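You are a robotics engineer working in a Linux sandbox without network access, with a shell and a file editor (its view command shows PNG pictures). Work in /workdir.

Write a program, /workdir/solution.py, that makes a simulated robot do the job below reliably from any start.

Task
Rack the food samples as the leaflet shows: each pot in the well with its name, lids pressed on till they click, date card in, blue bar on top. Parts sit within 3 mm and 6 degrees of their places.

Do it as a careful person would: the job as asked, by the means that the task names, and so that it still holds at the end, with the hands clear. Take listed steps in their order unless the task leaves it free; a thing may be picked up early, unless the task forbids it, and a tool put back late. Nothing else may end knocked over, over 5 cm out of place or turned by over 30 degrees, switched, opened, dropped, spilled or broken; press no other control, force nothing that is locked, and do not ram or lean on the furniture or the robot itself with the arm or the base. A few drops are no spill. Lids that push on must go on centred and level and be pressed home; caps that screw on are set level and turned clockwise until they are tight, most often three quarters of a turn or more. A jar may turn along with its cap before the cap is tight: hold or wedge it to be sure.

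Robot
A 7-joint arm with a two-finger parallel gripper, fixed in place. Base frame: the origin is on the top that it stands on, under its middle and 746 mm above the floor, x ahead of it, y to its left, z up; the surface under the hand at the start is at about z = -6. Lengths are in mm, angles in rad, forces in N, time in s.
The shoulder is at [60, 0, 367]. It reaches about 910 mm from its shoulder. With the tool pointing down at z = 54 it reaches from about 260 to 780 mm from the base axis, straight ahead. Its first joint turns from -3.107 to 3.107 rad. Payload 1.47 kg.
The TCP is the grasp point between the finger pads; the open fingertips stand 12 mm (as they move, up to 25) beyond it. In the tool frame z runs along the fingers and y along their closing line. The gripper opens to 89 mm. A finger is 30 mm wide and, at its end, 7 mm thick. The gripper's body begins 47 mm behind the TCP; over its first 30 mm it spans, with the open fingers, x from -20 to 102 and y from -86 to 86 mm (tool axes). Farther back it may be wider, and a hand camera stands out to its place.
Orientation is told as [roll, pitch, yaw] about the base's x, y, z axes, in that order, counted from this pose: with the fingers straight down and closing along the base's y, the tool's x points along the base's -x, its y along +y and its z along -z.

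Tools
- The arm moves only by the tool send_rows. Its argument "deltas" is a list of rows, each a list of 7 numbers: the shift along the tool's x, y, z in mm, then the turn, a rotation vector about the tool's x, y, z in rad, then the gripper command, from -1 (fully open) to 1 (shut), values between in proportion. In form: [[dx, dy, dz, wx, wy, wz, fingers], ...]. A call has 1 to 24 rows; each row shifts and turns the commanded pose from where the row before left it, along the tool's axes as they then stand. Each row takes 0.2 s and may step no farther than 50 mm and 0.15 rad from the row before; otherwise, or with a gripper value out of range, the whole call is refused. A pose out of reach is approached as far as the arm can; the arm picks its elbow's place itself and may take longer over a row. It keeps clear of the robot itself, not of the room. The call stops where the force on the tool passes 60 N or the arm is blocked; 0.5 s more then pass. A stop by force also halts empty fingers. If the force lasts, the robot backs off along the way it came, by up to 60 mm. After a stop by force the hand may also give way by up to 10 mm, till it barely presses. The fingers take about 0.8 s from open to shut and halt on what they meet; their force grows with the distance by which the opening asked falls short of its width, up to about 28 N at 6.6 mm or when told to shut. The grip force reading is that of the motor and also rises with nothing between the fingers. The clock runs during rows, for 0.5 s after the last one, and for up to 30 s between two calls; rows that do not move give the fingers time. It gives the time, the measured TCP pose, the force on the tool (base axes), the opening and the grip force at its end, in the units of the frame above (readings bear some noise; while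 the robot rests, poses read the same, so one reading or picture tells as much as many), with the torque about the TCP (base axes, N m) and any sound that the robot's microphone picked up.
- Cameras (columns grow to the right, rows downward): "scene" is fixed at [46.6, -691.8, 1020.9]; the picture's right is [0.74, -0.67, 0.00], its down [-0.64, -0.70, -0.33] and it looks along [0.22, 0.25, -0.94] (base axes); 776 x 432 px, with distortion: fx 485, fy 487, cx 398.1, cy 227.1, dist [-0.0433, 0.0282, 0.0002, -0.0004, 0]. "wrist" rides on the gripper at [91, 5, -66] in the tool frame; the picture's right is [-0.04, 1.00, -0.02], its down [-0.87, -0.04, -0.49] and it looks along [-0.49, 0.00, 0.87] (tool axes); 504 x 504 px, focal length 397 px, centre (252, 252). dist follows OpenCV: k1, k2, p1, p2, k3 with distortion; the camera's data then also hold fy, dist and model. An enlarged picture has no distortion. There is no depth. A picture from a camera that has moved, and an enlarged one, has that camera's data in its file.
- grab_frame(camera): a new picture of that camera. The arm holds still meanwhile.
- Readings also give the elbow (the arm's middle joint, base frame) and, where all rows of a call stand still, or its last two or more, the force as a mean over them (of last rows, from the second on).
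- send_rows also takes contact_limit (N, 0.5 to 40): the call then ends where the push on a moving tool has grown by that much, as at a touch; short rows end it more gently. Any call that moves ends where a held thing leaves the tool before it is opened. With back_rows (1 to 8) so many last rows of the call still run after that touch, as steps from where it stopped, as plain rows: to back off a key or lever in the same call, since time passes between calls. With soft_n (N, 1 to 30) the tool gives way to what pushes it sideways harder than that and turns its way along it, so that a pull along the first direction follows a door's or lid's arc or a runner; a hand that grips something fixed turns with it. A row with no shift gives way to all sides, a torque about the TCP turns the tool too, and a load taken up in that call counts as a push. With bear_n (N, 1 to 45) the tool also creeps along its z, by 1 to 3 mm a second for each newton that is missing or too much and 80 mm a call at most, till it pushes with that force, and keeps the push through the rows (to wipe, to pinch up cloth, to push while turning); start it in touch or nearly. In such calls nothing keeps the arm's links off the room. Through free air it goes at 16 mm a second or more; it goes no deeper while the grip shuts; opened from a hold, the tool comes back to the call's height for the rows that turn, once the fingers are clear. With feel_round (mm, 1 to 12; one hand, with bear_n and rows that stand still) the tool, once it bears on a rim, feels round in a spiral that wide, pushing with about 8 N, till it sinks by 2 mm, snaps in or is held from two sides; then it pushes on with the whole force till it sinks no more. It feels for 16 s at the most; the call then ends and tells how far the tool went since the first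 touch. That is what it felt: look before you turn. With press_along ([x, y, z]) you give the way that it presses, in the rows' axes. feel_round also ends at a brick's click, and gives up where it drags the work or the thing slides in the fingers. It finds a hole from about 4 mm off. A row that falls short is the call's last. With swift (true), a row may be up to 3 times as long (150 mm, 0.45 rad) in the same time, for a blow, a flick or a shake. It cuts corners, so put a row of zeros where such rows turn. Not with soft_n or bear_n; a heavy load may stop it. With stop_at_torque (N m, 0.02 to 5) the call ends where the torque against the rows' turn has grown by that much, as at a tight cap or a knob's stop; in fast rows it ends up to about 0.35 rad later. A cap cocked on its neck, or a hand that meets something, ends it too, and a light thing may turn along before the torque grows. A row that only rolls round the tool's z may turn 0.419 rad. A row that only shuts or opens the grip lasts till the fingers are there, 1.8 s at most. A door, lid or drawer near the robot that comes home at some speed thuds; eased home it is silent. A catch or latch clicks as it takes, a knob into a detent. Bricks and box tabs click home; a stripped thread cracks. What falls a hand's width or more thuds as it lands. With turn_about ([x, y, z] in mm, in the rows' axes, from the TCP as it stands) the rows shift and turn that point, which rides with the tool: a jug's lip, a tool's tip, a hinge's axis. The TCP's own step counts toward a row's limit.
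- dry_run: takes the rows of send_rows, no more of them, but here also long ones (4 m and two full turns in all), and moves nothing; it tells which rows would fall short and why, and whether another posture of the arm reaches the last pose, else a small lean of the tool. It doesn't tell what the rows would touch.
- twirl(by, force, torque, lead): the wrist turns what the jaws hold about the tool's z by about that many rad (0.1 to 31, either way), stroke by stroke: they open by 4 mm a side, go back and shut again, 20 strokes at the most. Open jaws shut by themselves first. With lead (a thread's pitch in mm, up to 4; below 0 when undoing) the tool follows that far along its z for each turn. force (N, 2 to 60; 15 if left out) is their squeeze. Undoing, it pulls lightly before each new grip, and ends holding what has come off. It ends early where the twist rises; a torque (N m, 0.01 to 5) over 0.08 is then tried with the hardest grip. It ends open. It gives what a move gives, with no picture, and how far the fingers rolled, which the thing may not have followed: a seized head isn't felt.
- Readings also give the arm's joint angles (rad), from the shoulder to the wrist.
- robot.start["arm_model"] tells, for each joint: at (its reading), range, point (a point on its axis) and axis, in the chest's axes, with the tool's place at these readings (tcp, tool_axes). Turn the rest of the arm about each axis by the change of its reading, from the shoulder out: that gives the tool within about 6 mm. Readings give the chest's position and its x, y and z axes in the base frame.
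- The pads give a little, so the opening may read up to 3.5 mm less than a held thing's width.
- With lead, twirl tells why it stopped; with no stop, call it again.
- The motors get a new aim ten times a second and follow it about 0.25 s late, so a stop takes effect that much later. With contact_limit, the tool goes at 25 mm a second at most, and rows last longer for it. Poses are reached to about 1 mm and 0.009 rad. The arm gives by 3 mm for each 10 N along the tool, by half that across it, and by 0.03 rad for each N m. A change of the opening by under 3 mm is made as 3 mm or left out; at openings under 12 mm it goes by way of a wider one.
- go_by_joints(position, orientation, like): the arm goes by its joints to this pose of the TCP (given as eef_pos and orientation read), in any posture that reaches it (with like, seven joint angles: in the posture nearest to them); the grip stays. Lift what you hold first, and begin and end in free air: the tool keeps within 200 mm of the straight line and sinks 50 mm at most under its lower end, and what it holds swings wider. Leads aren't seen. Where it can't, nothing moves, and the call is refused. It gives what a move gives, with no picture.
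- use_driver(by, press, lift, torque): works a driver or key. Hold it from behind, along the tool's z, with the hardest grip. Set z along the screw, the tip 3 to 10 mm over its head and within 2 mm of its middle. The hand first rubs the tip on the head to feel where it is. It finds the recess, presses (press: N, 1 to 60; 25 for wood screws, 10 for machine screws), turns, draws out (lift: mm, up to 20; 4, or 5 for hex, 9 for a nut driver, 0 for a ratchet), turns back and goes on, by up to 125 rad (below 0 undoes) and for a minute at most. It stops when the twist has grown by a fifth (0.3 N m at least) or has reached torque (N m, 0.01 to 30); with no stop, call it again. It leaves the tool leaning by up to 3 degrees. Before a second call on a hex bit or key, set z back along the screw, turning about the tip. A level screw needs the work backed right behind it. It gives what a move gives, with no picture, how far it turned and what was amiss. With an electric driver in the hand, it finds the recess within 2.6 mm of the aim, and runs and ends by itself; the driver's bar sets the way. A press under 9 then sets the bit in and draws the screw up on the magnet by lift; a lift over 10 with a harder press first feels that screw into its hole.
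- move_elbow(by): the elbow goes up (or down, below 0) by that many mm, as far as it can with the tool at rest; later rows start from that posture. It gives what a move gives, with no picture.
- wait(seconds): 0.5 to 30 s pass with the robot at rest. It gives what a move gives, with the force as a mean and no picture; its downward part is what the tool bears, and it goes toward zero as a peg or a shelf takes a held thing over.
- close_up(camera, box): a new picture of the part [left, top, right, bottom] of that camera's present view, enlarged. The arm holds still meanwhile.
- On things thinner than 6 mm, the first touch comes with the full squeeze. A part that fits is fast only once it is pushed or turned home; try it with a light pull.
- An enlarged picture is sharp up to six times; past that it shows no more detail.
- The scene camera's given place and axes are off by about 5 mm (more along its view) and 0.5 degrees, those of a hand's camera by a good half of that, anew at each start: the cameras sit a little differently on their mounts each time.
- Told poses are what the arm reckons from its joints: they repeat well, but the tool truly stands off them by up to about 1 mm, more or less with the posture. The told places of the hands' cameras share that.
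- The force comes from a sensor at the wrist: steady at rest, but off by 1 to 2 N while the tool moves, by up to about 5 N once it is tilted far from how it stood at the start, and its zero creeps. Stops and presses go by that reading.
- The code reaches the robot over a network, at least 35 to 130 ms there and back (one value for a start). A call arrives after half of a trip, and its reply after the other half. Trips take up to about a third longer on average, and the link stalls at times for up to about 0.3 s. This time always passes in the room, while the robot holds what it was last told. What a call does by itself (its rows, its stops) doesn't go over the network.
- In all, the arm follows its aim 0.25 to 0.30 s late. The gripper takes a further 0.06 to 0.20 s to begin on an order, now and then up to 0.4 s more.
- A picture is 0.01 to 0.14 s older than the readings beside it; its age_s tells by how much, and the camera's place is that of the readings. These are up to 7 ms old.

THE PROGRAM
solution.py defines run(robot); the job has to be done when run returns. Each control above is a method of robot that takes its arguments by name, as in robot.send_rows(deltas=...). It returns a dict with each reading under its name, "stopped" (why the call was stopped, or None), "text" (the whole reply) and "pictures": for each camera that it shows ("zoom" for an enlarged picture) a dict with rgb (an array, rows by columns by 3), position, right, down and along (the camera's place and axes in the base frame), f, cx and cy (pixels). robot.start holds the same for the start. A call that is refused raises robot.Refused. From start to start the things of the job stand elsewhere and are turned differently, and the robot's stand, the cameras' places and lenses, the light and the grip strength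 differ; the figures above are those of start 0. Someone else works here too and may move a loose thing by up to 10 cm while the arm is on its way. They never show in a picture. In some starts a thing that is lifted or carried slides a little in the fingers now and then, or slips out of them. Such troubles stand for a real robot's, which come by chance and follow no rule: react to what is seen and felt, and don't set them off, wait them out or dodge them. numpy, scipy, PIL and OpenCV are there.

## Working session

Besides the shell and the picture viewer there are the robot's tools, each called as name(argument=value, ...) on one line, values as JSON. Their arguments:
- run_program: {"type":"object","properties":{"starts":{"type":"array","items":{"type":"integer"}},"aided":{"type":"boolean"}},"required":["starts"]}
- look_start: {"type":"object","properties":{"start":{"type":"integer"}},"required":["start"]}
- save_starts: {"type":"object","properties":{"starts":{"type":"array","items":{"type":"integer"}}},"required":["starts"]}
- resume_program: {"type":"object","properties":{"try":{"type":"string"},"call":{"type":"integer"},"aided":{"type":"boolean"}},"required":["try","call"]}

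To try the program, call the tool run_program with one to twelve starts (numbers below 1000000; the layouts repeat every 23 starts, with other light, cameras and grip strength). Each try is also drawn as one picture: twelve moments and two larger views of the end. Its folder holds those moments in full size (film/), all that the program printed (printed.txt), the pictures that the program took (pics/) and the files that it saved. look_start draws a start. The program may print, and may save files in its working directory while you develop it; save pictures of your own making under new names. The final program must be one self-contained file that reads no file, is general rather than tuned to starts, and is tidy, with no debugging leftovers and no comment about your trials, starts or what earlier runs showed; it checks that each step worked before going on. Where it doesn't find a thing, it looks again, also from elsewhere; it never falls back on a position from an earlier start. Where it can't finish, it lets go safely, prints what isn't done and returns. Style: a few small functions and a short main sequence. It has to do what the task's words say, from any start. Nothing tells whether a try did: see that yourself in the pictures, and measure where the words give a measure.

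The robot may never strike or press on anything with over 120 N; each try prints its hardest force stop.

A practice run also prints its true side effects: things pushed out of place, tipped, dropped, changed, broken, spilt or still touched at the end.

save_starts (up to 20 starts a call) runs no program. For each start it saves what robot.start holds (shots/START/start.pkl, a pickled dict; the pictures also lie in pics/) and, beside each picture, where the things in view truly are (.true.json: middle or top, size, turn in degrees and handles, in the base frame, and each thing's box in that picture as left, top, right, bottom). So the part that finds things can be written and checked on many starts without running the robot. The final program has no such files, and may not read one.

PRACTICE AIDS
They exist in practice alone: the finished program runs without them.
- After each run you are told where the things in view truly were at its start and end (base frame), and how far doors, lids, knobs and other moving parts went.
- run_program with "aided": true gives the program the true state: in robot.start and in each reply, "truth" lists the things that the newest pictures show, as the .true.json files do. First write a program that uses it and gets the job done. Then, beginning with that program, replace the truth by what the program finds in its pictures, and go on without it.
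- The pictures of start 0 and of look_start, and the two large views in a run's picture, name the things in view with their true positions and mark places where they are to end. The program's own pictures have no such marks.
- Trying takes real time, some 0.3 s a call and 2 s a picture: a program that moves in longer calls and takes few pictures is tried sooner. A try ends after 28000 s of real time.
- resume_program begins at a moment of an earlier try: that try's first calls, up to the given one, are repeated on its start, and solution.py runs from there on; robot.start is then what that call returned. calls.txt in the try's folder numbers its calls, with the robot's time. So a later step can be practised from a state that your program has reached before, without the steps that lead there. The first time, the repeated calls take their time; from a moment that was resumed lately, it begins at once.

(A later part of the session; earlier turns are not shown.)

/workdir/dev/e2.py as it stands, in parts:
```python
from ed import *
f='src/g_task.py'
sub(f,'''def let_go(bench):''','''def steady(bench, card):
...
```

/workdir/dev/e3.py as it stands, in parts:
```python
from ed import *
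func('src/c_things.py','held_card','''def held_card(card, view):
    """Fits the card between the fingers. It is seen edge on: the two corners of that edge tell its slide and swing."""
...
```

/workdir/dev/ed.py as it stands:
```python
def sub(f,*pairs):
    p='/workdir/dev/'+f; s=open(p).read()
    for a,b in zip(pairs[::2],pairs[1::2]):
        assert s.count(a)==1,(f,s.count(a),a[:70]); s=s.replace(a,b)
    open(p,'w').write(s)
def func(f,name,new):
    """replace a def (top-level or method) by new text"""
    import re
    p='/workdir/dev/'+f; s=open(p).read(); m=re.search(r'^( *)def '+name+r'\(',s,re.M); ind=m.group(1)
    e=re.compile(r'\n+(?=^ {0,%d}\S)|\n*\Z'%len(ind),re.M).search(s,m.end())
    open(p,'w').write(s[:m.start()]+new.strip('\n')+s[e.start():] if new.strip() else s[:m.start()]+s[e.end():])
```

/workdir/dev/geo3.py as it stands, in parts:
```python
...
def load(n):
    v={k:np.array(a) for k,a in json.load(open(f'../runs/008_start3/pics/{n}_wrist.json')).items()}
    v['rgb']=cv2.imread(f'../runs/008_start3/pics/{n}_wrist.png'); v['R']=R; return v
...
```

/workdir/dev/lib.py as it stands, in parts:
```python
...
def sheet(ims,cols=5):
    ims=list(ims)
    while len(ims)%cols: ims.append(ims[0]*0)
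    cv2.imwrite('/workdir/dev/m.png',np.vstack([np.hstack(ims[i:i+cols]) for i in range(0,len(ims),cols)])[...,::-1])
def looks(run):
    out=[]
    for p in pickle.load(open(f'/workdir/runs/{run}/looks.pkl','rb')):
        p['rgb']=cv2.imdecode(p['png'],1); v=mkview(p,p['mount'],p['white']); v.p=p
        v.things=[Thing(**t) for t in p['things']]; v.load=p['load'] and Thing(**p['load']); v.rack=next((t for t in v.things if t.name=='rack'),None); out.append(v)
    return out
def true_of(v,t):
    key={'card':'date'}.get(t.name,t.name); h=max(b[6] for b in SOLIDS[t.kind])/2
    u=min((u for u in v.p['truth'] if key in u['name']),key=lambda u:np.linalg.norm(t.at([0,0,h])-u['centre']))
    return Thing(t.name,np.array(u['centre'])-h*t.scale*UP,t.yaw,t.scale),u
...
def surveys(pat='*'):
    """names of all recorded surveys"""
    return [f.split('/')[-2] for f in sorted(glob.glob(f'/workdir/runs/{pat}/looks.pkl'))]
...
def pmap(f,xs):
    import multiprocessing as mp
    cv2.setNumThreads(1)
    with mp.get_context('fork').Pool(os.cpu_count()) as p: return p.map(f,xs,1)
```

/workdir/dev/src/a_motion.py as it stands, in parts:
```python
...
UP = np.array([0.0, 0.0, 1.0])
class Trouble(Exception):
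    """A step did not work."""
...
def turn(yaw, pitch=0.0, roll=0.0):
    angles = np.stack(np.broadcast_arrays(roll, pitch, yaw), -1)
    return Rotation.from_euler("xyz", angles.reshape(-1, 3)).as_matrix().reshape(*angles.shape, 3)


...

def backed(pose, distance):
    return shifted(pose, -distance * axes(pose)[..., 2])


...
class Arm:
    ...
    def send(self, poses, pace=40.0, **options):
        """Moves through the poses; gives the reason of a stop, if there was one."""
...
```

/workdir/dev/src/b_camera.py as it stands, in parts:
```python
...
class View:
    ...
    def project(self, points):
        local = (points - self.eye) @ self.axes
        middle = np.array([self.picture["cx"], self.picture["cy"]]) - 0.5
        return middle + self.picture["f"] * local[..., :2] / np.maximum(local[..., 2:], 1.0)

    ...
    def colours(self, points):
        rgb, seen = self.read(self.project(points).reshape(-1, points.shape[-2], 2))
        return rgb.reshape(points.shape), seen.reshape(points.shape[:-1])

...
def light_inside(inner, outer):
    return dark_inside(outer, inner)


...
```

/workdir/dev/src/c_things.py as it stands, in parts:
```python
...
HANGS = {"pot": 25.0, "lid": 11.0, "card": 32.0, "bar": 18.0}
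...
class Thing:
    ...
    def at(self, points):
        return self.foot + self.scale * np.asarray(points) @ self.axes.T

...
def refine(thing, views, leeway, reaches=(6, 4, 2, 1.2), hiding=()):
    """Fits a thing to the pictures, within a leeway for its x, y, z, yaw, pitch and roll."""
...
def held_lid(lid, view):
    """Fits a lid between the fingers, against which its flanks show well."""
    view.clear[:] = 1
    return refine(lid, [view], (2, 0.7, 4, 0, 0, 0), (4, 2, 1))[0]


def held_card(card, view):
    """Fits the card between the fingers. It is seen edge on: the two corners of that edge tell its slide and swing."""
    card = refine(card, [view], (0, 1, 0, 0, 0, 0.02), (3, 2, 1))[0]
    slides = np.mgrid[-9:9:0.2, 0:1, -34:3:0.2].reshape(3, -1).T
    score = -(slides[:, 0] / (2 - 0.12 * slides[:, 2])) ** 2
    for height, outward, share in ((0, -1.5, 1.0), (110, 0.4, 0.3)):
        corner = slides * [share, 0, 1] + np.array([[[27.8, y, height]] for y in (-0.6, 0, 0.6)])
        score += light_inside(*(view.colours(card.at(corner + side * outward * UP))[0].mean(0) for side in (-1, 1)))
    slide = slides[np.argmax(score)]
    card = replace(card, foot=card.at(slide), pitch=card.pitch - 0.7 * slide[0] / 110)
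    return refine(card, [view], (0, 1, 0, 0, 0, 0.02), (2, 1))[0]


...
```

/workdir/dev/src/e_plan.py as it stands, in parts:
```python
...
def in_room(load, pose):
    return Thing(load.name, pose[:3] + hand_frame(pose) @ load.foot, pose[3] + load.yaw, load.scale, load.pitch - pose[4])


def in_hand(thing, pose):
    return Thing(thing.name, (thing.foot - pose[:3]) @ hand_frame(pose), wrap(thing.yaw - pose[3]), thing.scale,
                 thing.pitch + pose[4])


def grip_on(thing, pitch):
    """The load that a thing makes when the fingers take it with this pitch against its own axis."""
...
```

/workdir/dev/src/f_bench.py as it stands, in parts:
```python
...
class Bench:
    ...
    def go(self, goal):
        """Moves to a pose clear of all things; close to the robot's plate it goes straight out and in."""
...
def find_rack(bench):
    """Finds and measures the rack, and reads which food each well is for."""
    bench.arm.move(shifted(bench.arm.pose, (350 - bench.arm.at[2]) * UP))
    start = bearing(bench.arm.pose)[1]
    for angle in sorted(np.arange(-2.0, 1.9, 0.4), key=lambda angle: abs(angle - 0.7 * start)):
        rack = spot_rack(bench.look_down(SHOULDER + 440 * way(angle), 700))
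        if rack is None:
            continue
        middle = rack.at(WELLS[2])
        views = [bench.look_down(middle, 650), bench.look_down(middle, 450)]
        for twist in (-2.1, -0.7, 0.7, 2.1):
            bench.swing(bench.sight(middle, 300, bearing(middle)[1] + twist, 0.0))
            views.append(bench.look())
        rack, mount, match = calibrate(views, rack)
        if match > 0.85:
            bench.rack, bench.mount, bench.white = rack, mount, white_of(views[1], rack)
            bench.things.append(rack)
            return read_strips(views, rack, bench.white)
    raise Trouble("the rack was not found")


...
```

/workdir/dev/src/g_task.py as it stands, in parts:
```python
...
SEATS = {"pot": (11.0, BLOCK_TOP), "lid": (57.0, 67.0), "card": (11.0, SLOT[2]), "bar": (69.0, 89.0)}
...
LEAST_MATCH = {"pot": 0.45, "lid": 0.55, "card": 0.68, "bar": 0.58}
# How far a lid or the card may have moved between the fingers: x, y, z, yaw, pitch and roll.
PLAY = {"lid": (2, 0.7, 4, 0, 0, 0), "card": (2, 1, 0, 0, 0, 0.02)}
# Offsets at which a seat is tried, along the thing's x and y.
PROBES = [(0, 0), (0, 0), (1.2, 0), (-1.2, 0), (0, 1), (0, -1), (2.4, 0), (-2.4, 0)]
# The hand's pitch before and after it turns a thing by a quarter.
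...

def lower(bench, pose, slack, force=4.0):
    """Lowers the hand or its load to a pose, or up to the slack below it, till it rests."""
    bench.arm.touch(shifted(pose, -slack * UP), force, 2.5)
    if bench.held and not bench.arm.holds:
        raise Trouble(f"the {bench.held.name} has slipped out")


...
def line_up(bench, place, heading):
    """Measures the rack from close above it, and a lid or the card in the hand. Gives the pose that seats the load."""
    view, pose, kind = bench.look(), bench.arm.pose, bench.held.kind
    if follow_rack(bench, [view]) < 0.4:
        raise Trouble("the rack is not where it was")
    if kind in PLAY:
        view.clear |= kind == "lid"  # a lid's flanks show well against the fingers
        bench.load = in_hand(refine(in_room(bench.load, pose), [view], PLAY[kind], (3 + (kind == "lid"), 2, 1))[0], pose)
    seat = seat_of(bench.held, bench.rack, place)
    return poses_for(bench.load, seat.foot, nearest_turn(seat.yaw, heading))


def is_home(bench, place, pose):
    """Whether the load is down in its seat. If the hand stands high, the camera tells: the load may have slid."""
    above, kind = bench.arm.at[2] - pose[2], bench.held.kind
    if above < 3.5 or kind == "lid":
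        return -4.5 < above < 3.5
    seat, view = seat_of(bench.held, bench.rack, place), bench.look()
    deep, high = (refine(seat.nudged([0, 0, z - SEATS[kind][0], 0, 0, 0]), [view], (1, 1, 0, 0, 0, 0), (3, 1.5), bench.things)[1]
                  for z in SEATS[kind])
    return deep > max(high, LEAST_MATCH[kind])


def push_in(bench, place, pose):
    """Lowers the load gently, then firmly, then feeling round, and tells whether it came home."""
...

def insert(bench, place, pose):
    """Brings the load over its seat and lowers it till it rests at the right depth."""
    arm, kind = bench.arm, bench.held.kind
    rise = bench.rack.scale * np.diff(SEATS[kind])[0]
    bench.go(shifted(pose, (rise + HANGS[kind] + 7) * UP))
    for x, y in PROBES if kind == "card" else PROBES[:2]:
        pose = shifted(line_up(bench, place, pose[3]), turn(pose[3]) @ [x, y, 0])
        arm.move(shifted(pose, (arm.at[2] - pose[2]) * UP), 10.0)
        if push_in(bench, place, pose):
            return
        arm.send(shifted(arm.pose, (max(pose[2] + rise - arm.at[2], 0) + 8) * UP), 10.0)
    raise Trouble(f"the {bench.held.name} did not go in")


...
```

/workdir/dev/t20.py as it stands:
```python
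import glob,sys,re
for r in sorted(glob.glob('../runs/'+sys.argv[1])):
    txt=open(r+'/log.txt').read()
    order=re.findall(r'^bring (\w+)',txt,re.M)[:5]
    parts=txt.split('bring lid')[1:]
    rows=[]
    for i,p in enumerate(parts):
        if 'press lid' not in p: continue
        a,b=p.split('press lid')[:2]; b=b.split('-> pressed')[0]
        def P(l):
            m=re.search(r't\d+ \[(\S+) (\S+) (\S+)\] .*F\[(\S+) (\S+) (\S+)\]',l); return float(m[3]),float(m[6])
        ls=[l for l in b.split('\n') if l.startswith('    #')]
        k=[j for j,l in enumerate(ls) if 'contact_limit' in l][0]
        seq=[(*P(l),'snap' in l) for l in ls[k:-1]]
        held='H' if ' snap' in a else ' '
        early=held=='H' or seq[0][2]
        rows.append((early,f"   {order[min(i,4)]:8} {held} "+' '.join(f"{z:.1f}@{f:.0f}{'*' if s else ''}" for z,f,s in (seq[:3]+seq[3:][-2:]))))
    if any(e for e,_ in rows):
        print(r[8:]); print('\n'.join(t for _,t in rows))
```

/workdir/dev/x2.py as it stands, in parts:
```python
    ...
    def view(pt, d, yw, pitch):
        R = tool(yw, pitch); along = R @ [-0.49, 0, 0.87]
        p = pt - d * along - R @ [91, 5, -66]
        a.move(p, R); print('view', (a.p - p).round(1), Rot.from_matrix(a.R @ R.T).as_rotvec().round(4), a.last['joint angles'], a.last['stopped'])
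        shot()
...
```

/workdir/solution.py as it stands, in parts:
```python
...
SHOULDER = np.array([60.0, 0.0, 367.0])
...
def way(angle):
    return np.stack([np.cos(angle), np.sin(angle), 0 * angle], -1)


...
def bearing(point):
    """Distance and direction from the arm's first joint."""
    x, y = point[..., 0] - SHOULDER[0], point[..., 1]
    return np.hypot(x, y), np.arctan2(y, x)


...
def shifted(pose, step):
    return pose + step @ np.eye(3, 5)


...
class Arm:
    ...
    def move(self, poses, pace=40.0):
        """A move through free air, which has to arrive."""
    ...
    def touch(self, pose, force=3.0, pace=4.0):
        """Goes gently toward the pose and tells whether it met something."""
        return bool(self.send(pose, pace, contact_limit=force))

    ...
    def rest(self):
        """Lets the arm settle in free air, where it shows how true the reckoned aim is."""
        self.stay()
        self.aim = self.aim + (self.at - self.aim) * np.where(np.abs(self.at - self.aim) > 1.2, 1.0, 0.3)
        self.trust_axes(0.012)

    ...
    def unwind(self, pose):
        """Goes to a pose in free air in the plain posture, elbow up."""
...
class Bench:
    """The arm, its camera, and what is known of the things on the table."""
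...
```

```bash
cd /workdir/dev && cat > t27.py <<'E'
from lib import *
def var(card, view, s0, s1, share):
    slides = np.mgrid[-7:7:0.2, 0:1, -34:3:0.2].reshape(3, -1).T
    score = -(slides[:, 0] / (s0 - s1 * slides[:, 2])) ** 2
    for height, outward, sh in ((0, -1.5, 1.0), (110, 0.4, share)):
        corner = slides * [sh, 0, 1] + np.array([[[27.8, y, height]] for y in (-0.6, 0, 0.6)])
        score += light_inside(*(view.colours(card.at(corner + side * outward * UP))[0].mean(0) for side in (-1, 1)))
    slide = slides[np.argmax(score)]
    return replace(card, foot=card.at(slide), pitch=card.pitch - (1-share) * slide[0] / 110)
VS=[(1.5,0,1),(1.5,0.03,1),(1.5,0.03,0.5),(1.2,0.04,0.5),(1.2,0.04,0.7),(1.0,0.03,0.5),(1.0,0.05,0.3)]
def one(run):
    out=[]; first=None
    for i,v in enumerate(looks(run)):
        if v.load and v.load.kind=='card' and v.p['tag']=='line_up':
            first=first or v.load
            t=in_room(first,v.p['pose']); tr,u=true_of(v,t)
            c=refine(t, [v], (0, 1, 0, 0, 0, 0.02), (3, 2, 1))[0]
            R=turn(v.p['pose'][3]); rk=[x for x in v.p['truth'] if 'rack' in x['name']][0]
            bias=v.rack.at([0,-1.5,44.4])-rk['centre']
            out.append((run,i,(t.middle-u['centre']-bias)@R,[(var(c,v,*a).middle-u['centre']-bias)@R for a in VS]))
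    return out
R=sum(pmap(one,sum([surveys(p) for p in sys.argv[1].split(',')],[])),[])
E=np.array([r[3] for r in R])
print(len(R))
for k,a in enumerate(VS):
    print(a,np.median(E[:,k],0),[(r[0][:3]+r[0][9:],r[1],r[3][k][[0,2]].round(1).tolist()) for r in R if np.abs(r[3][k]-np.median(E[:,k],0)).max()>2])
E
python3 t27.py '02[3569]_*,034*'
```

```text
53
(1.5, 0, 1) [ 0.37 -0.27  0.68] [('0232', 60, [-2.6, -3.6]), ('03499', 50, [6.0, 11.8]), ('03499', 51, [-0.9, 13.4]), ('03499', 52, [2.2, 15.3]), ('03499', 54, [3.0, 3.2])]
(1.5, 0.03, 1) [ 0.31 -0.27  0.68] [('0232', 60, [-2.6, -3.6]), ('03499', 50, [6.0, 11.8]), ('03499', 51, [-0.9, 13.4]), ('03499', 52, [2.2, 15.3]), ('03499', 54, [3.0, 3.2])]
(1.5, 0.03, 0.5) [ 0.28 -0.25  0.71] [('0232', 60, [-1.3, -1.8]), ('03499', 50, [4.5, 9.0]), ('03499', 51, [-0.2, 13.6]), ('03499', 52, [0.8, 10.2])]
(1.2, 0.04, 0.5) [ 0.33 -0.25  0.72] [('0232', 60, [-1.3, -1.8]), ('03499', 50, [4.5, 9.0]), ('03499', 51, [-0.0, 13.6]), ('03499', 52, [2.2, 15.3])]
(1.2, 0.04, 0.7) [ 0.31 -0.26  0.72] [('0232', 60, [-1.8, -2.4]), ('03499', 50, [5.1, 9.9]), ('03499', 51, [-0.3, 13.6]), ('03499', 52, [2.2, 15.3]), ('03499', 54, [2.7, 2.9])]
(1.0, 0.03, 0.5) [ 0.36 -0.25  0.7 ] [('0232', 60, [-1.3, -1.8]), ('03499', 50, [4.5, 9.0]), ('03499', 51, [1.8, -8.2]), ('03499', 52, [2.2, 15.3]), ('03499', 54, [2.8, 3.0])]
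(1.0, 0.05, 0.3) [ 0.37 -0.25  0.6 ] [('03499', 50, [4.3, 8.4]), ('03499', 51, [1.7, -8.2]), ('03499', 52, [2.2, 15.3]), ('03499', 54, [2.5, 2.9]), ('03499', 55, [1.9, 2.9]), ('03499', 57, [2.0, 2.6])]
```

```bash
cd /workdir/dev && cat > t28.py <<'E'
from lib import *
L_=looks('034_start99'); ims=[]
first=None
for i,v in enumerate(L_):
    if v.load and v.load.kind=='card' and v.p['tag']=='line_up':
        first=first or v.load
        t=in_room(first,v.p['pose']); tr,u=true_of(v,t)
        print(i, v.p['pose'].round(2), (u['centre']-t.middle)@turn(v.p['pose'][3]), u['tilt'])
        if len(ims)<4:
            im=cv2.resize(np.clip(v.rgb*1.3,0,255).astype(np.uint8)[60:400,170:340],None,fx=2.3,fy=2.3,interpolation=cv2.INTER_CUBIC)
            for p in v.project(tr.at([[27.8,0,0],[27.8,0,110],[-27.8,0,110]])):
                q=(p+.5-[170,60])*2.3
                cv2.line(im,(int(q[0])+12,int(q[1])),(int(q[0])+30,int(q[1])),(255,0,0),1)
            ims.append(im)
sheet(ims,4)
E
python3 t28.py
```

```text
50 [443.    70.4  164.2   -0.59  -0.  ] [ -3.3   -0.33 -25.13] 2
51 [443.1   72.9  121.9   -0.59   0.  ] [-2.47 14.17 -9.83] 55
52 [442.5   72.9  133.    -0.59   0.  ] [ -2.56  11.73 -15.93] 44
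53 [440.5   68.5  131.7   -0.59   0.  ] [-3.09 -0.14 -4.63] 1
54 [443.9   68.9  107.9   -0.58   0.  ] [-2.41 -0.12 -4.83] 0
55 [443.9   68.6  133.1   -0.58   0.  ] [-2.49  0.13 -5.03] 0
56 [443.5   71.2  134.    -0.58   0.  ] [-3.17  0.13 -5.93] 0
57 [443.9   71.2  133.3   -0.58   0.  ] [-2.75  0.46 -7.23] 1
58 [442.9   71.1  140.6   -0.58   0.  ] [-2.72  0.54 -6.53] 1
```

View /workdir/dev/m.png

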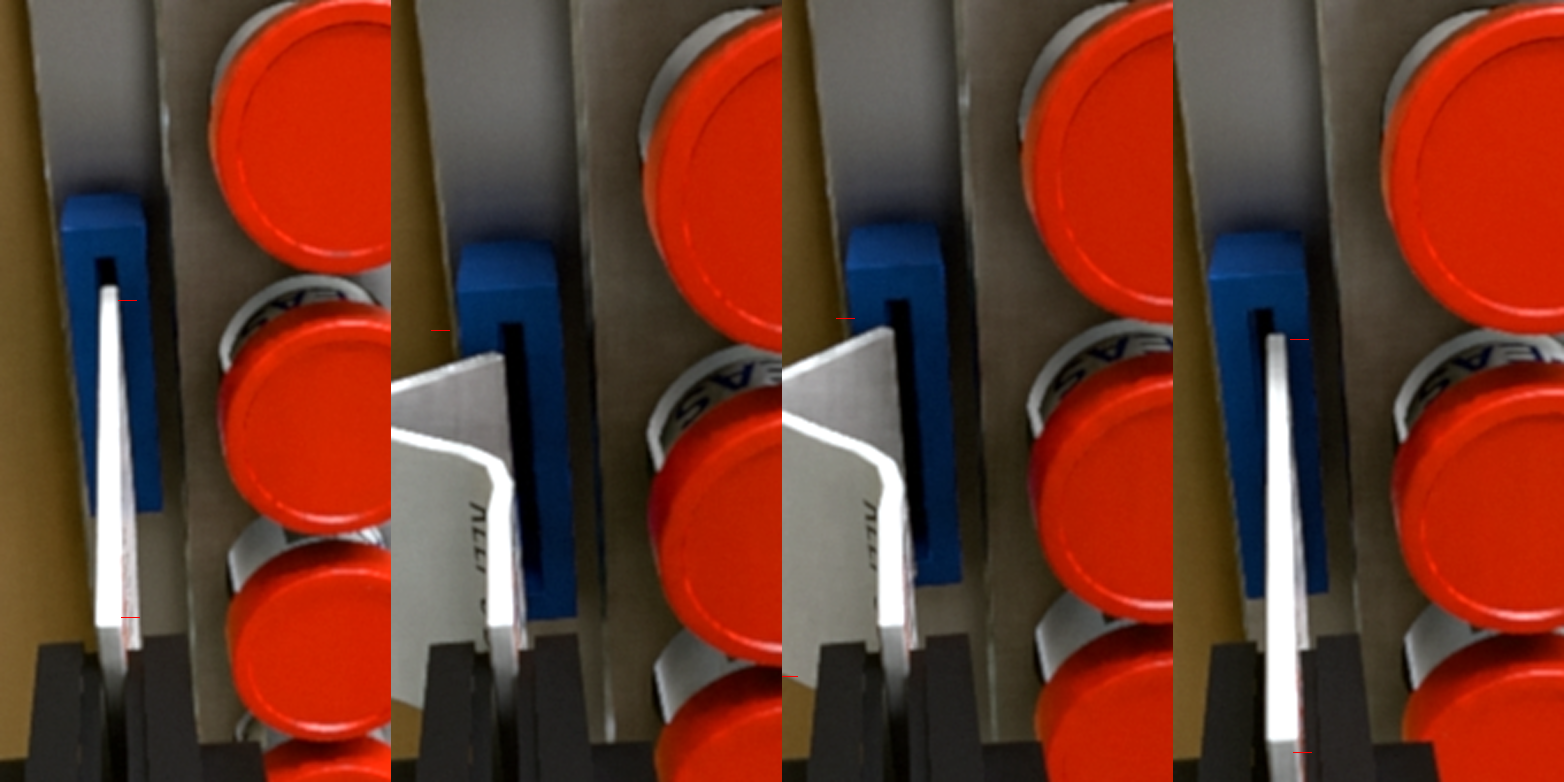

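```bash
cd /workdir/dev && cat lg.sh; grep -n "card" ../runs/034_start94/log.txt | head -20; grep -n "card" ../runs/034_start99/log.txt | head -8; cat dbg.py
```

```text
#!/bin/bash
# lg.sh RUN FROM TO : log lines between call numbers
awk -v a=$2 -v b=$3 '/^    #/{n=substr($1,2)+0} n>=a&&n<=b' /workdir/runs/$1/log.txt | grep -v -E "^ +refine|^lower|^release|^line_up|^recognise|^approach|^plan_grasp|^shows_seated|send 1  .*F\[-?[01].0 -?[01].0 -?[01].0\] w[0-9.]*/[01] " | sed -E 's/\.0\b//g; s/-0\b([] ])/0\1/g; s/^ +//; s/STOP stopped in row ([0-9]+): the force on the tool changed.*/TOUCH \1/; s/; the commanded.*//; s/\{.contact_limit.: ([0-9]+)\}/cl\1/' | cut -c1-190
108:   [('robot', '[0.0 0.0]', 0), ('rack', '[205.0 -400.0]', 0), ('leaflet', '[403.0 -284.0]', 0), ('wall', '[403.0 -284.0]', 0), ('lid', '[149.0 -762.0]', (0.89, 1.0)), ('lid', '[55.0 -624.0]', (0.89, 1.0)), ('lid', '[345.0 -389.0]', (0.89, 0.99)), ('lid', '[348.0 -719.0]', (0.88, 0.99)), ('lid', '[282.0 -642.0]', (0.88, 0.98)), ('bar', '[12.0 -496.0]', (0.93, 0.93)), ('peas', '[317.0 -299.0]', (0.91, 0.8)), ('rice', '[347.0 -160.0]', (0.78, 0.92)), ('custard', '[202.0 -101.0]', (0.78, 0.89)), ('beetroot', '[109.0 -247.0]', (0.86, 0.79)), ('stew', '[76.0 -152.0]', (0.67, 0.81)), ('stand', '[319.0 -549.0]', (0.63, 0.93)), ('card', '[319.0 -549.0]', 0)]
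1048:bring card
1049:approach card card
1051:plan_grasp card card
1057:recognise card
1076:take card card
1085:      moved date card [321.0, -550.0, 55.0] [252.0, -402.0, 116.0] tilt 1
1088:      refine card d [-1.8 1.0 0.0] m 0.85 err[-2.1 0.3 11.4] tilt 0.0/0.7 true 1 dyaw 0.0
1089:  -> load card [-1.9 1.0 -103.5] err[-2.1 1.0 11.4] tilt 0.0/0.0 true 1 dyaw 0.0
1096:      moved date card [252.0, -402.0, 116.0] [250.0, -404.0, 62.0] tilt 1
1098:      refine card d [0.1 -0.6 0.0] m 0.45 err[-2.5 0.8 -0.5] tilt 0.0/0.0 true 1 dyaw 0.0
1099:      refine card d [0.9 -0.5 0.0] m 0.62 err[-1.6 0.8 24.5] tilt 0.0/0.0 true 1 dyaw 0.0
1104:      moved date card [250.0, -404.0, 62.0] [251.0, -404.0, 84.0] tilt 1
1107:      refine card d [4.7 0.3 0.0] m 0.97 err[2.1 0.3 11.6] tilt 0.0/0.7 true 1 dyaw 0.0
1108:  -> load card [3.0 1.3 -103.5] err[2.1 1.0 11.6] tilt 0.0/0.0 true 1 dyaw 0.0
1115:      moved date card [251.0, -404.0, 84.0] [250.0, -401.0, 78.0] tilt 1
1117:      refine card d [0.4 -0.6 0.0] m 0.80 err[0.9 0.8 -16.5] tilt 0.0/0.0 true 1 dyaw 0.0
1118:      refine card d [-0.5 -0.7 0.0] m 0.76 err[-0.1 0.7 8.5] tilt 0.0/0.0 true 1 dyaw 0.0
1125:      moved date card [250.0, -401.0, 78.0] [249.0, -407.0, 65.0] tilt 6
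1127:shows_seated card
125:   [('robot', '[0.0 0.0]', 0), ('rack', '[420.0 35.0]', 0), ('leaflet', '[648.0 118.0]', 0), ('wall', '[648.0 118.0]', 0), ('lid', '[411.0 -227.0]', (0.94, 1.0)), ('lid', '[499.0 -277.0]', (0.94, 1.0)), ('lid', '[541.0 -208.0]', (0.94, 1.0)), ('lid', '[628.0 -259.0]', (0.93, 0.98)), ('lid', '[650.0 -128.0]', (0.94, 0.97)), ('bar', '[363.0 -66.0]', (0.92, 0.85)), ('custard', '[442.0 198.0]', (0.9, 0.93)), ('stew', '[519.0 120.0]', (0.86, 0.86)), ('rice', '[296.0 -169.0]', (0.74, 0.97)), ('beetroot', '[393.0 309.0]', (0.9, 0.8)), ('peas', '[253.0 364.0]', (0.91, 0.71)), ('stand', '[638.0 -42.0]', (0.69, 0.89)), ('card', '[638.0 -42.0]', 0)]
638:bring card
639:approach card card
641:plan_grasp card card
647:recognise card
666:take card card
675:      moved date card [637.0, -42.0, 53.0] [440.0, 72.0, 95.0] tilt 2
678:      refine card d [3.4 -1.4 0.0] m 0.93 err[6.5 -0.7 25.1] tilt 0.1/-0.3 true 2 dyaw 0.4


# ======== DEV ONLY
import pickle, sys as _sys, time as _time, traceback
np.set_printoptions(suppress=True, precision=2, linewidth=220)
_log = open('log.txt', 'w'); _S = dict(truth=[], pics=[], known=[], n=0, bench=None)
def L(*a):
    print(*a, file=_log); _log.flush()
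def _f(a, n=1): return str(np.round(np.asarray(a, float), n).tolist()).replace(', ', ' ')
_KEY = {'card': 'date', 'rack': 'rack', 'stand': 'stand', 'bar': 'bar', 'lid': 'lid', 'leaflet': 'leaf'}
def _err(t):
    c = t.at([0, -2, 44.4] if t.kind == 'rack' else [0, 0, max(b[6] for b in SOLIDS[t.kind]) / 2])
    ts = [u for u in _S['truth'] if _KEY.get(t.name, t.name) in u['name']]
    if not ts: return '-'
    u = min(ts, key=lambda u: np.linalg.norm(c - u['centre']))
    return f"err{_f((c - u['centre']) @ turn(t.yaw))} tilt {np.degrees(t.pitch):.1f}/{np.degrees(t.roll):.1f} true {u.get('tilt')}" + (f" dyaw {np.degrees(wrap(4 * (t.yaw - np.radians(u['yaw']))) / 4):.1f}" if t.kind not in ('pot', 'lid') else '')
class _Robot:
    def __init__(s, r): s.r = r; s.start = r.start; s.Refused = r.Refused
    def __getattr__(s, name):
        def call(**k):
            r = getattr(s.r, name)(**k); _S['n'] += 1
            if name == 'grab_frame':
                _S['truth'] = r.get('truth', [])
                for t in _S['truth']:
                    old = [u for u in _S['known'] if u['name'] == t['name']]
                    o = min(old, key=lambda u: np.linalg.norm(np.subtract(u['centre'], t['centre'])), default=None)
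                    d = o and np.linalg.norm(np.subtract(o['centre'], t['centre']))
                    if o is None or ('lid' in t['name'] and d > 4): _S['known'].append(dict(t))
                    else:
                        if d > 3: L('      moved', t['name'], o['centre'], t['centre'], 'tilt', t.get('tilt'))
                        o.update(t)
            elif 'eef_pos' in r:
                if r.get('heard'): _S['F'] = r['ft_force']
                if r.get('heard') not in (None, 'snap'): L('!! HEARD', r['heard'])
                o = {a: b for a, b in k.items() if a in ('contact_limit', 'bear_n', 'feel_round', 'soft_n')}
                L(f"    #{_S['n']} {name[:4]} {len(k.get('deltas', []))} {o or ''} t{r['time']:.0f} {_f(r['eef_pos'])} {_f(r['orientation'], 2)} F{_f(r['ft_force'], 0)} w{r['opening']}/{r['grasp_force']:.0f} q{_f(r['joint angles'])}", r.get('heard') or '', ('STOP ' + r['stopped'][:170]) if r['stopped'] else '')
            return r
        return call
def _wrap(name, post=None):
    fn = globals()[name]
    def inner(*a, **k):
        L(name, *[x.name for x in a if isinstance(x, Thing)])
        if name in ('line_up', 'recognise', 'shows_seated') and _S['pics']: _S['pics'][-1]['tag'] = name
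        try: out = fn(*a, **k)
        except Trouble as e:
            L('!! TROUBLE in', name, e); raise
        if post: post(out, *a)
        return out
    globals()[name] = inner
for _n in ('search', 'approach', 'take', 'release', 'set_down', 'insert', 'recover', 'bring'): _wrap(_n)
_wrap('press', lambda o, b, *a: L('  -> pressed', _S.get('F')))
_wrap('survey', lambda o, b: L('  ', [(t.name, _f(t.foot[:2], 0), getattr(t, 'score', 0)) for t in b.things]))
_wrap('calibrate', lambda o, *a: L('  cal', _err(o[0]), round(o[0].scale, 3), _f(o[1]), round(o[2], 2)))
_wrap('recognise', lambda o, b, t, *a: L('  ->', o and _err(t)))
_wrap('lower', lambda o, b, p, *a: L('  -> above', round(b.arm.at[2] - p[2], 1)))
_wrap('is_home', lambda o, b, _, p: L('  -> home', o, round(b.arm.at[2] - p[2], 1)))
_wrap('plan_grasp', lambda o, *a: L('  ->', _f(o[1], 2), 'stretch', round(stretch(o[1])), 'spin', round(spin(o[1]), 1), 'regrasp' if o[2] is None else ''))
_wrap('line_up', lambda o, b, *a: L('  -> load', b.load.name, _f(b.load.foot), _err(in_room(b.load, b.arm.pose))))
_wrap('shows_seated')
_refine = refine
def refine(thing, views, *a, **k):
    o = _refine(thing, views, *a, **k)
    L('      refine', thing.name, 'd', _f(thing.local(o[0].foot)), f'm {o[1]:.2f}', _err(o[0]))
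    return o
_look = Bench.look
def _look2(b):
    v = _look(b); cp = lambda t: t and dict(name=t.name, foot=t.foot.copy(), yaw=t.yaw, scale=t.scale, pitch=t.pitch, roll=t.roll)
    p = dict(v.picture, at=b.arm.at, axes=b.arm.axes, pose=b.arm.pose, opening=b.arm.reply['opening'], truth=_S['truth'], mount=b.mount, white=b.white, load=cp(b.load), things=[cp(t) for t in b.things], tag=_sys._getframe(1).f_code.co_name, call=_S['n'])
    p['png'] = cv2.imencode('.png', p.pop('rgb'))[1]; _S['pics'].append(p); L(f"    look {len(_S['pics']) - 1} #{_S['n']}")
    return v
Bench.look = _look2
_run = run
def run(robot):
    t0 = _time.process_time()
    try: _run(_Robot(robot))
    except Exception: L(traceback.format_exc()); print(traceback.format_exc()[-300:])
    L('cpu', _time.process_time() - t0); pickle.dump(_S['pics'], open('looks.pkl', 'wb'))
```

```bash
cd /workdir/dev && F='s/\.0\b//g; s/-0\b([] ])/0\1/g; s/^ +//; s/STOP stopped in row ([0-9]+): the force on the tool changed.*/TOUCH \1/; s/; the commanded.*//; s/\{.contact_limit.: ([0-9]+)\}/cl\1/; s/ q\[[^]]*\]//; s/\[0 0 [-0-9.]*\] F/F/'; sed -n 1088,1135p ../runs/034_start94/log.txt | grep -v -E "refine rack|^lower|^line_up|look |^is_home" | sed -E "$F" | cut -c1-130; echo; sed -n 678,730p ../runs/034_start99/log.txt | grep -v -E "refine rack|^lower|^line_up|look |^is_home" | sed -E "$F" | cut -c1-130
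```

```text
refine card d [-1.8 1 0] m 0.85 err[-2.1 0.3 11.4] tilt 0/0.7 true 1 dyaw 0
-> load card [-1.9 1 -103.5] err[-2.1 1 11.4] tilt 0/0 true 1 dyaw 0
#421 send 1  t707 [250.2 -403.6 173.4] F[0 0 0] w3.1/26  
#422 send 24 cl4 t712 [250.2 -403.8 119.3] F[0 1 1] w3.1/26  TOUCH 24
-> above 11.5
#423 send 1  t713 [250.2 -403.7 119.3] F[0 1 0] w3.1/26  
moved date card [252, -402, 116] [250, -404, 62] tilt 1
refine card d [0.1 -0.6 0] m 0.45 err[-2.5 0.8 -0.5] tilt 0/0 true 1 dyaw 0
refine card d [0.9 -0.5 0] m 0.62 err[-1.6 0.8 24.5] tilt 0/0 true 1 dyaw 0
-> home False 11.5
#425 send 3  t714 [250.7 -403 141.9] F[0 1 0] w3.1/26  
#426 send 1  t715 [250.7 -403.1 141.9] F[0 0 0] w3.1/26  
moved date card [250, -404, 62] [251, -404, 84] tilt 1
refine card d [4.7 0.3 0] m 0.97 err[2.1 0.3 11.6] tilt 0/0.7 true 1 dyaw 0
-> load card [3 1.3 -103.5] err[2.1 1 11.6] tilt 0/0 true 1 dyaw 0
#428 send 1  t716 [250 -399.8 142.3] [0 0.01 1.54] F[0 -2 -1] w3.1/26  
#429 send 17 cl4 t718 [250.2 -400.1 135] [0 0.01 1.53] F[0 -2 0] w3.1/26  TOUCH 5
-> above 27.2
#430 send 1  t719 [250.3 -399.3 135.5] [0 0.02 1.53] F[0 -3 0] w3.1/25  
moved date card [251, -404, 84] [250, -401, 78] tilt 1
refine card d [0.4 -0.6 0] m 0.80 err[0.9 0.8 -16.5] tilt 0/0 true 1 dyaw 0
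refine card d [-0.5 -0.7 0] m 0.76 err[-0.1 0.7 8.5] tilt 0/0 true 1 dyaw 0
-> home True 27.7
release
#432 send 1  t720 [250.2 -398.1 134.9] F[0 0 0] w14.9/0  
#433 send 5  t722 [249.7 -397.8 205] F[0 1 0] w14.9/0  
#434 send 1  t723 [249.8 -398.2 205.3] F[0 0 0] w14.9/0  
#435 send 1  t724 [249.8 -398.1 205.3] F[0 0 0] w14.9/0  
moved date card [250, -401, 78] [249, -407, 65] tilt 6
shows_seated card
refine card d [-2.5 -2.8 -0.2] m 0.37 err[-8.1 4.4 -3.8] tilt 0/-5.7 true 6 dyaw -0.1
refine card d [6.3 0.8 0] m 0.90 err[1 1.3 -3.5] tilt 0/1.8 true 6 dyaw -0.1
refine card d [6.3 0.3 0] m 0.90 err[1.1 1.4 -3.5] tilt 0/1.9 true 6 dyaw -0.1
-> seated card [6.3 0.8] 0.9 
search rack
#437 send 7  t726 [280.3 -459.4 345.3] F[0 0 0] w14.9/0  
#438 go_b 0  t728 [209 -354.5 348.1] [0 0.44 1.92] F[0 0 0] w14.9/0  

refine card d [3.4 -1.4 0] m 0.93 err[6.5 -0.7 25.1] tilt 0.1/-0.3 true 2 dyaw 0.4
-> load card [3.2 -1.3 -95.4] err[6.5 -0.9 25.1] tilt 0.1/0 true 2 dyaw 0.4
#307 send 1  t487 [441.3 72.2 164.2] F[0 0 0] w2.9/25  
#308 send 24 cl4 t492 [443.6 73.5 122] [-0.01 0 2.55] F[0 1 3] w2.9/25  TOUCH 21
-> above 20
#309 send 1  t492 [443.1 72.9 121.9] [-0.01 0 2.55] F[1 0 3] w2.9/26  
moved date card [440, 72, 95] [449, 86, 68] tilt 55
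refine card d [0.1 1.5 0] m 0.25 err[4.3 -15.2 -10] tilt 0/0 true 55 dyaw 0.3
refine card d [-0.7 2.9 0] m 0.40 err[3.6 -13.9 15] tilt 0/0 true 55 dyaw 0.3
-> home False 19.9
#311 send 2  t494 [442.4 72.8 133] F[0 1 3] w2.9/26  
#312 send 1  t494 [442.5 72.9 133] F[0 1 3] w2.9/25  
moved date card [449, 86, 68] [447, 84, 73] tilt 44
refine card d [-2.9 1.7 0] m 0.69 err[3 -12.1 15.9] tilt -0.2/0.8 true 44 dyaw 0.2
-> load card [0.5 0.3 -95.4] err[3 -11.4 15.9] tilt -0.2/0 true 44 dyaw 0.2
#314 send 1  t495 [441.5 70.1 131.9] F[-1 1 3] w2.9/26  
#315 send 16 cl4 t499 [442.4 69.2 94.3] F[0 1 4] w2.9/26  
-> above -7.7
-> home False -7.7
#316 send 4  t501 [440.3 68.6 131.5] F[0 0 0] w2.9/26  
#317 send 1  t502 [440.5 68.5 131.7] F[0 0 0] w2.9/24  
moved date card [447, 84, 73] [438, 70, 83] tilt 1
refine card d [-1.2 -0.2 0] m 1.00 err[2.4 0.1 4.6] tilt -0.2/0.3 true 1 dyaw 0.2
-> load card [-0.7 0.2 -95.4] err[2.4 0.3 4.6] tilt -0.2/0 true 1 dyaw 0.2
#319 send 1  t503 [444 68.8 131.7] F[0 0 0] w2.9/26  
#320 send 16 cl4 t506 [443.9 68.9 107.9] F[0 0 0] w2.9/26  TOUCH 13
-> above 5.9
#321 send 1  t506 [443.9 68.9 107.9] F[0 0 0] w2.9/26  
moved date card [438, 70, 83] [442, 70, 59] tilt 0
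refine card d [-0.1 -0.6 0] m 0.50 err[0.1 -0.2 -1] tilt 0/0 true 0 dyaw -0.3
refine card d [0.6 -0.7 0] m 0.90 err[0.7 -0.2 24] tilt 0/0 true 0 dyaw -0.3
-> home False 5.9
#323 send 3  t508 [443.7 68.6 133.2] F[0 0 0] w2.9/25  
#324 send 1  t509 [443.9 68.6 133.1] F[0 0 0] w2.9/26  
moved date card [442, 70, 59] [442, 70, 84] tilt 0
refine card d [0.3 -0.6 0] m 1.00 err[2.1 -0.6 5] tilt -0.2/0.1 true 0 dyaw -0.3
```

```bash
cd /workdir/dev && cat ed.py && python3 - <<'E'
from ed import *
func('src/c_things.py','held_card','''def held_card(card, view):
    """Fits the card between the fingers. It is seen edge on, and the two corners of that edge tell how far it has slid."""
    card = refine(card, [view], (0, 1, 0, 0, 0, 0.02), (3, 2, 1))[0]
    slides = np.mgrid[-7:7:0.2, 0:1, -34:3:0.2].reshape(3, -1).T
    score = -(slides[:, 0] / (1.2 - 0.04 * slides[:, 2])) ** 2
    for height, outward, swing in ((0, -1.5, 1.0), (110, 0.4, 0.5)):
        corner = slides * [swing, 0, 1] + np.array([[[27.8, y, height]] for y in (-0.6, 0, 0.6)])
        score += light_inside(*(view.colours(card.at(corner + side * outward * UP))[0].mean(0) for side in (-1, 1)))
    return refine(replace(card, foot=card.at(slides[np.argmax(score)])), [view], (0, 1, 0, 0, 0, 0.02), (2, 1))[0]
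''')
E
cat src/*.py > /tmp/base.py; cat /tmp/base.py > ../solution.py; cat >> ../solution.py <<'E'

def run(robot):
    bench=Bench(robot); arm=bench.arm
    arm.move(shifted(arm.pose,(350-arm.at[2])*UP))
    a=bearing(arm.pose)[1]
    out={}
    for r,tw in ((300,1.5),(400,-1.5),(470,1.5)):
        pose=np.r_[SHOULDER*[1,1,0]+r*way(a)+330*UP,a+tw,0.0]
        arm.unwind(pose)
        for f in (1.0,1.5,2.0):
            for pace in (1.5,2.5):
                for k in range(3):
                    arm.rest()
                    s=arm.touch(shifted(pose,-60*UP),f,pace)
                    out.setdefault((f,pace),[]).append(int(s))
                    arm.move(pose)
    print(out)
E
```

```text
def sub(f,*pairs):
    p='/workdir/dev/'+f; s=open(p).read()
    for a,b in zip(pairs[::2],pairs[1::2]):
        assert s.count(a)==1,(f,s.count(a),a[:70]); s=s.replace(a,b)
    open(p,'w').write(s)
def func(f,name,new):
    """replace a def (top-level or method) by new text"""
    import re
    p='/workdir/dev/'+f; s=open(p).read(); m=re.search(r'^( *)def '+name+r'\(',s,re.M); ind=m.group(1)
    e=re.compile(r'\n+(?=^ {0,%d}\S)|\n*\Z'%len(ind),re.M).search(s,m.end())
    open(p,'w').write(s[:m.start()]+new.strip('\n')+s[e.start():] if new.strip() else s[:m.start()]+s[e.end():])
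```

run_program(starts=[94,99], aided=true)

```text
start 94: the program crashed; ended at 21 s after 8 calls; force stops 0; side effects: none; picture: runs/035_start94/film.png
truly, at the start (base frame, mm): sample rack middle [202.0, -401.0, 40.0], turned -92.0 degrees; stew sample pot middle [75.0, -154.0, 23.0], turned -6.0 degrees; rice sample pot middle [345.0, -162.0, 23.0], turned 45.0 degrees; peas sample pot middle [315.0, -300.0, 23.0], turned -69.0 degrees; beetroot sample pot middle [108.0, -248.0, 23.0], turned -74.0 degrees; custard sample pot middle [201.0, -103.0, 23.0], turned -81.0 degrees; date card middle [321.0, -550.0, 55.0], turned -94.0 degrees; keeper bar middle [11.0, -497.0, 10.0], turned -106.0 degrees; pot lid middle [280.0, -643.0, 1.0], turned -123.0 degrees; pot lid middle [147.0, -764.0, 1.0], turned 53.0 degrees; pot lid middle [54.0, -625.0, 1.0], turned 96.0 degrees; pot lid middle [346.0, -720.0, 1.0], turned -61.0 degrees; pot lid middle [343.0, -391.0, 1.0], turned 61.0 degrees
truly, at the end (base frame, mm): sample rack middle [202.0, -401.0, 40.0], turned -92.0 degrees; stew sample pot middle [75.0, -154.0, 23.0], turned -6.0 degrees; rice sample pot middle [345.0, -162.0, 23.0], turned 45.0 degrees; peas sample pot middle [315.0, -300.0, 23.0], turned -69.0 degrees; beetroot sample pot middle [108.0, -248.0, 23.0], turned -74.0 degrees; custard sample pot middle [201.0, -103.0, 23.0], turned -81.0 degrees; date card middle [321.0, -550.0, 55.0], turned -94.0 degrees; keeper bar middle [11.0, -497.0, 10.0], turned -106.0 degrees; pot lid middle [280.0, -643.0, 1.0], turned -123.0 degrees; pot lid middle [147.0, -764.0, 1.0], turned 53.0 degrees; pot lid middle [54.0, -625.0, 1.0], turned 96.0 degrees; pot lid middle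 [346.0, -720.0, 1.0], turned -61.0 degrees; pot lid middle [343.0, -391.0, 1.0], turned 61.0 degrees
Traceback (most recent call last):
  File "solution.py", line 1459, in run
    arm.move(pose)
    ~~~~~~~~^^^^^^
  File "solution.py", line 154, in move
    raise Trouble(f"the hand did not arrive ({self.note(self.reply, resync=True) or 'out of reach'})")
<run_path>.Trouble: the hand did not arrive (stopped in row 2: the arm was blocked (arm near the robot's body); the commanded pose is now the measured one)

start 99: the program ran to its end; ended at 509 s after 202 calls; force stops 0; side effects: none; picture: runs/035_start99/film.png
truly, at the start (base frame, mm): sample rack middle [419.0, 34.0, 39.0], turned -33.0 degrees; stew sample pot middle [519.0, 120.0, 24.0], turned -141.0 degrees; rice sample pot middle [298.0, -169.0, 24.0], turned 15.0 degrees; peas sample pot middle [254.0, 366.0, 24.0], turned 156.0 degrees; beetroot sample pot middle [394.0, 310.0, 24.0], turned 80.0 degrees; custard sample pot middle [442.0, 198.0, 24.0], turned -75.0 degrees; date card middle [637.0, -42.0, 53.0], turned -39.0 degrees; keeper bar middle [364.0, -66.0, 13.0], turned -39.0 degrees; pot lid middle [542.0, -207.0, 4.0], turned -55.0 degrees; pot lid middle [413.0, -226.0, 4.0], turned 55.0 degrees; pot lid middle [500.0, -275.0, 4.0], turned 60.0 degrees; pot lid middle [651.0, -127.0, 4.0], turned -98.0 degrees; pot lid middle [629.0, -258.0, 4.0], turned -101.0 degrees; leaflet middle [704.0, 190.0, 121.0], turned -38.0 degrees
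truly, at the end (base frame, mm): sample rack middle [419.0, 34.0, 39.0], turned -33.0 degrees; stew sample pot middle [519.0, 120.0, 24.0], turned -141.0 degrees; rice sample pot middle [298.0, -169.0, 24.0], turned 15.0 degrees; peas sample pot middle [254.0, 366.0, 24.0], turned 156.0 degrees; beetroot sample pot middle [394.0, 310.0, 24.0], turned 80.0 degrees; custard sample pot middle [442.0, 198.0, 24.0], turned -75.0 degrees; date card middle [637.0, -42.0, 53.0], turned -39.0 degrees; keeper bar middle [364.0, -66.0, 13.0], turned -39.0 degrees; pot lid middle [542.0, -207.0, 4.0], turned -55.0 degrees; pot lid middle [413.0, -226.0, 4.0], turned 55.0 degrees; pot lid middle [500.0, -275.0, 4.0], turned 60.0 degrees; pot lid middle [651.0, -127.0, 4.0], turned -98.0 degrees; pot lid middle [629.0, -258.0, 4.0], turned -101.0 degrees; leaflet middle [704.0, 190.0, 121.0], turned -38.0 degrees
{(1.0, 1.5): [0, 0, 0, 0, 0, 0, 0, 0, 0], (1.0, 2.5): [0, 0, 0, 0, 0, 0, 0, 1, 0], (1.5, 1.5): [0, 0, 0, 0, 0, 0, 0, 0, 0], (1.5, 2.5): [0, 0, 0, 0, 0, 0, 0, 0, 0], (2.0, 1.5): [0, 0, 0, 0, 0, 0, 0, 0, 0], (2.0, 2.5): [0, 0, 0, 0, 0, 0, 0, 0, 0]}
```

```bash
cd /workdir/dev && python3 - <<'E'
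from ed import *
f='src/g_task.py'
sub(f,'''# How far a lid or the card may have moved between the fingers: x, y, z, yaw, pitch and roll.
PLAY = {"lid": (2, 0.7, 4, 0, 0, 0), "card": (2, 1, 0, 0, 0, 0.02)}
''','',
'PROBES = [(0, 0), (0, 0), (1.2, 0), (-1.2, 0), (0, 1), (0, -1), (2.4, 0), (-2.4, 0)]',
'PROBES = [(0, 0), (0, 0), (-2, 0), (2, 0), (0, 1), (0, -1), (-3.5, 0), (3.5, 0)]')
func(f,'lower','''def lower(bench, pose, slack, force=4.0):
    """Lowers the load to a pose, or up to the slack below it, till it rests. The card bears only a light touch."""
    bench.arm.touch(shifted(pose, -slack * UP), 2.0 if bench.held.kind == "card" else force, 2.5)
    if not bench.arm.holds:
        raise Trouble(f"the {bench.held.name} has slipped out")
''')
sub(f,'''    if kind in PLAY:
        view.clear |= kind == "lid"  # a lid's flanks show well against the fingers
        bench.load = in_hand(refine(in_room(bench.load, pose), [view], PLAY[kind], (3 + (kind == "lid"), 2, 1))[0], pose)
''','''    if kind == "lid":
        bench.load = in_hand(held_lid(in_room(bench.load, pose), view), pose)
    if kind == "card":
        bench.load = in_hand(held_card(in_room(grip_on(bench.held, bench.grasp[4]), pose), view), pose)
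''',
'''    if above < 3.5 or kind == "lid":
        return -4.5 < above < 3.5
''','''    if above < 3.5 or kind in ("lid", "card"):
        return -4.5 < above < (12.0 if kind == "card" else 3.5)
''')
func(f,'insert','''def insert(bench, place, pose):
    """Brings the load over its seat and lowers it till it rests at the right depth."""
    arm, kind = bench.arm, bench.held.kind
    high = pose[2] + bench.rack.scale * np.diff(SEATS[kind])[0] + HANGS[kind] + 7
    bench.go(raised_to(pose, high))
    for x, y in PROBES if kind == "card" else PROBES[:2]:
        pose = shifted(line_up(bench, place, pose[3]), turn(pose[3]) @ [x, y, 0])
        arm.move(raised_to(pose, high), 10.0)
        if push_in(bench, place, pose):
            return
        arm.send(raised_to(arm.pose, high), 10.0)
    raise Trouble(f"the {bench.held.name} did not go in")
''')
sub('src/a_motion.py','''def backed(pose, distance):''','''def raised_to(pose, height):
    return shifted(pose, (height - pose[2]) * UP)


def backed(pose, distance):''')
sub('src/f_bench.py','shifted(bench.arm.pose, (350 - bench.arm.at[2]) * UP)','raised_to(bench.arm.pose, 350)')
E
./lg.sh 034_start98 190 200 | cut -c1-170; ./lg.sh 034_start98 220 226 | cut -c1-170;  python3 t20.py '034_start98' | cut -c1-200
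```

```text
#190 send 1  t321 [251.6 -140.5 151.9] [0 -0.1 1.46] F[0 0 0] w0/20 q[-0.1 -0.5 -0.7 3 -0.4 0.6 1.2]  
#191 send 9  t323 [247.4 -130.4 111.2] [0 -0.3 2.36] F[0 0 0] w0/20 q[0.3 -0.1 -1 2.8 -0.1 0.7 0.2]  
#192 send 3 cl3 t324 [246.9 -130.1 102] [0 -0.3 2.36] F[-1 0 0] w0/19 q[0.4 0 -1 2.8 0 0.6 0.1]  
#193 send 20  t329 [248.2 -130.7 97] [0 -0.3 2.35] F[-4 2 17] w0/19 q[0.4 0 -1 2.8 0.1 0.6 0.1]  
#194 send 3  t330 [248.5 -131.2 96.8] [0 -0.3 2.36] F[-6 4 29] w0/19 q[0.4 0 -1 2.8 0.1 0.6 0.1]  
#195 send 3  t331 [249.1 -132.1 96.7] [0 -0.3 2.36] F[-8 7 45] w0/19 q[0.4 0 -1 2.8 0.1 0.6 0]  
#196 send 4  t333 [250.8 -132.7 97.1] [0 -0.29 2.36] F[-1 0 4] w0/20 q[0.4 0 -1 2.8 0.1 0.6 0.1]  STOP stopped in row 4: the force on the tool passed its limit at 65 N (t
#197 send 1  t334 [250.8 -132.6 97.1] [0 -0.29 2.36] F[-1 0 5] w0/19 q[0.4 0 -1 2.8 0.1 0.6 0.1]  
#198 send 7  t336 [244 -128.4 171.1] [0 -0.3 2.35] F[0 0 0] w0/20 q[0.2 -0.5 -0.9 2.8 -0.4 1 0.4]  
-> pressed [-0.3, -0.1, -1]
#199 send 1  t336 [244.1 -128.5 170.9] [0 -0.3 2.35] F[0 0 0] w0/20 q[0.2 -0.5 -0.9 2.8 -0.4 1 0.4]  
look 35 #200
bring lid
#220 send 1  t368 [247.3 -195.1 150.1] [0 0 1.45] F[0 0 0] w0/20 q[0.1 -0.5 -1.1 2.9 -0.8 0.7 1.4]  
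#221 send 4  t369 [247.2 -193.5 108] [0 0 1.57] F[0 0 0] w0/20 q[0.4 -0.2 -1.4 2.9 -0.7 0.4 1.3]  
#222 send 3 cl3 t370 [246.9 -193.4 98.3] [0 0 1.57] F[0 0 0] w0/20 q[0.5 -0.2 -1.5 2.9 -0.7 0.3 1.2]  
#223 send 20  t375 [247.9 -194.6 93.5] [0.01 -0.01 1.57] F[-12 11 46] w0/19 q[0.7 -0.1 -1.7 2.9 -0.6 0.3 1.2]  
#224 send 4  t376 [248.1 -194.8 93.9] [0.02 -0.01 1.57] F[-3 2 8] w0/19 q[0.7 -0.1 -1.7 2.9 -0.6 0.3 1.2]  STOP stopped in row 3: the force on the tool passed its limit a
#225 send 1  t377 [248 -194.8 93.9] [0.02 -0.01 1.57] F[-3 2 8] w0/19 q[0.7 -0.1 -1.7 2.9 -0.6 0.3 1.2]  
#226 send 7  t379 [245.3 -192 167.5] [0 0 1.57] F[-1 0 -1] w0/20 q[0 -0.6 -1 2.9 -0.7 0.7 1.3]  
-> pressed [-0.4, 0.1, -1.1]
034_start98
   stew     H 102.0@-0 97.0@17 96.8@29 97.1@4 97.1@5
   rice     H 98.3@-0 93.5@46 93.9@8 93.9@8
   peas     H 98.2@0 93.8@12 93.6@17 93.2@48 93.2@48
   beetroot H 98.6@0 93.8@9 93.7@17 93.4@46 93.4@46
   custard    98.3@0 93.8@11* 93.8@11
```

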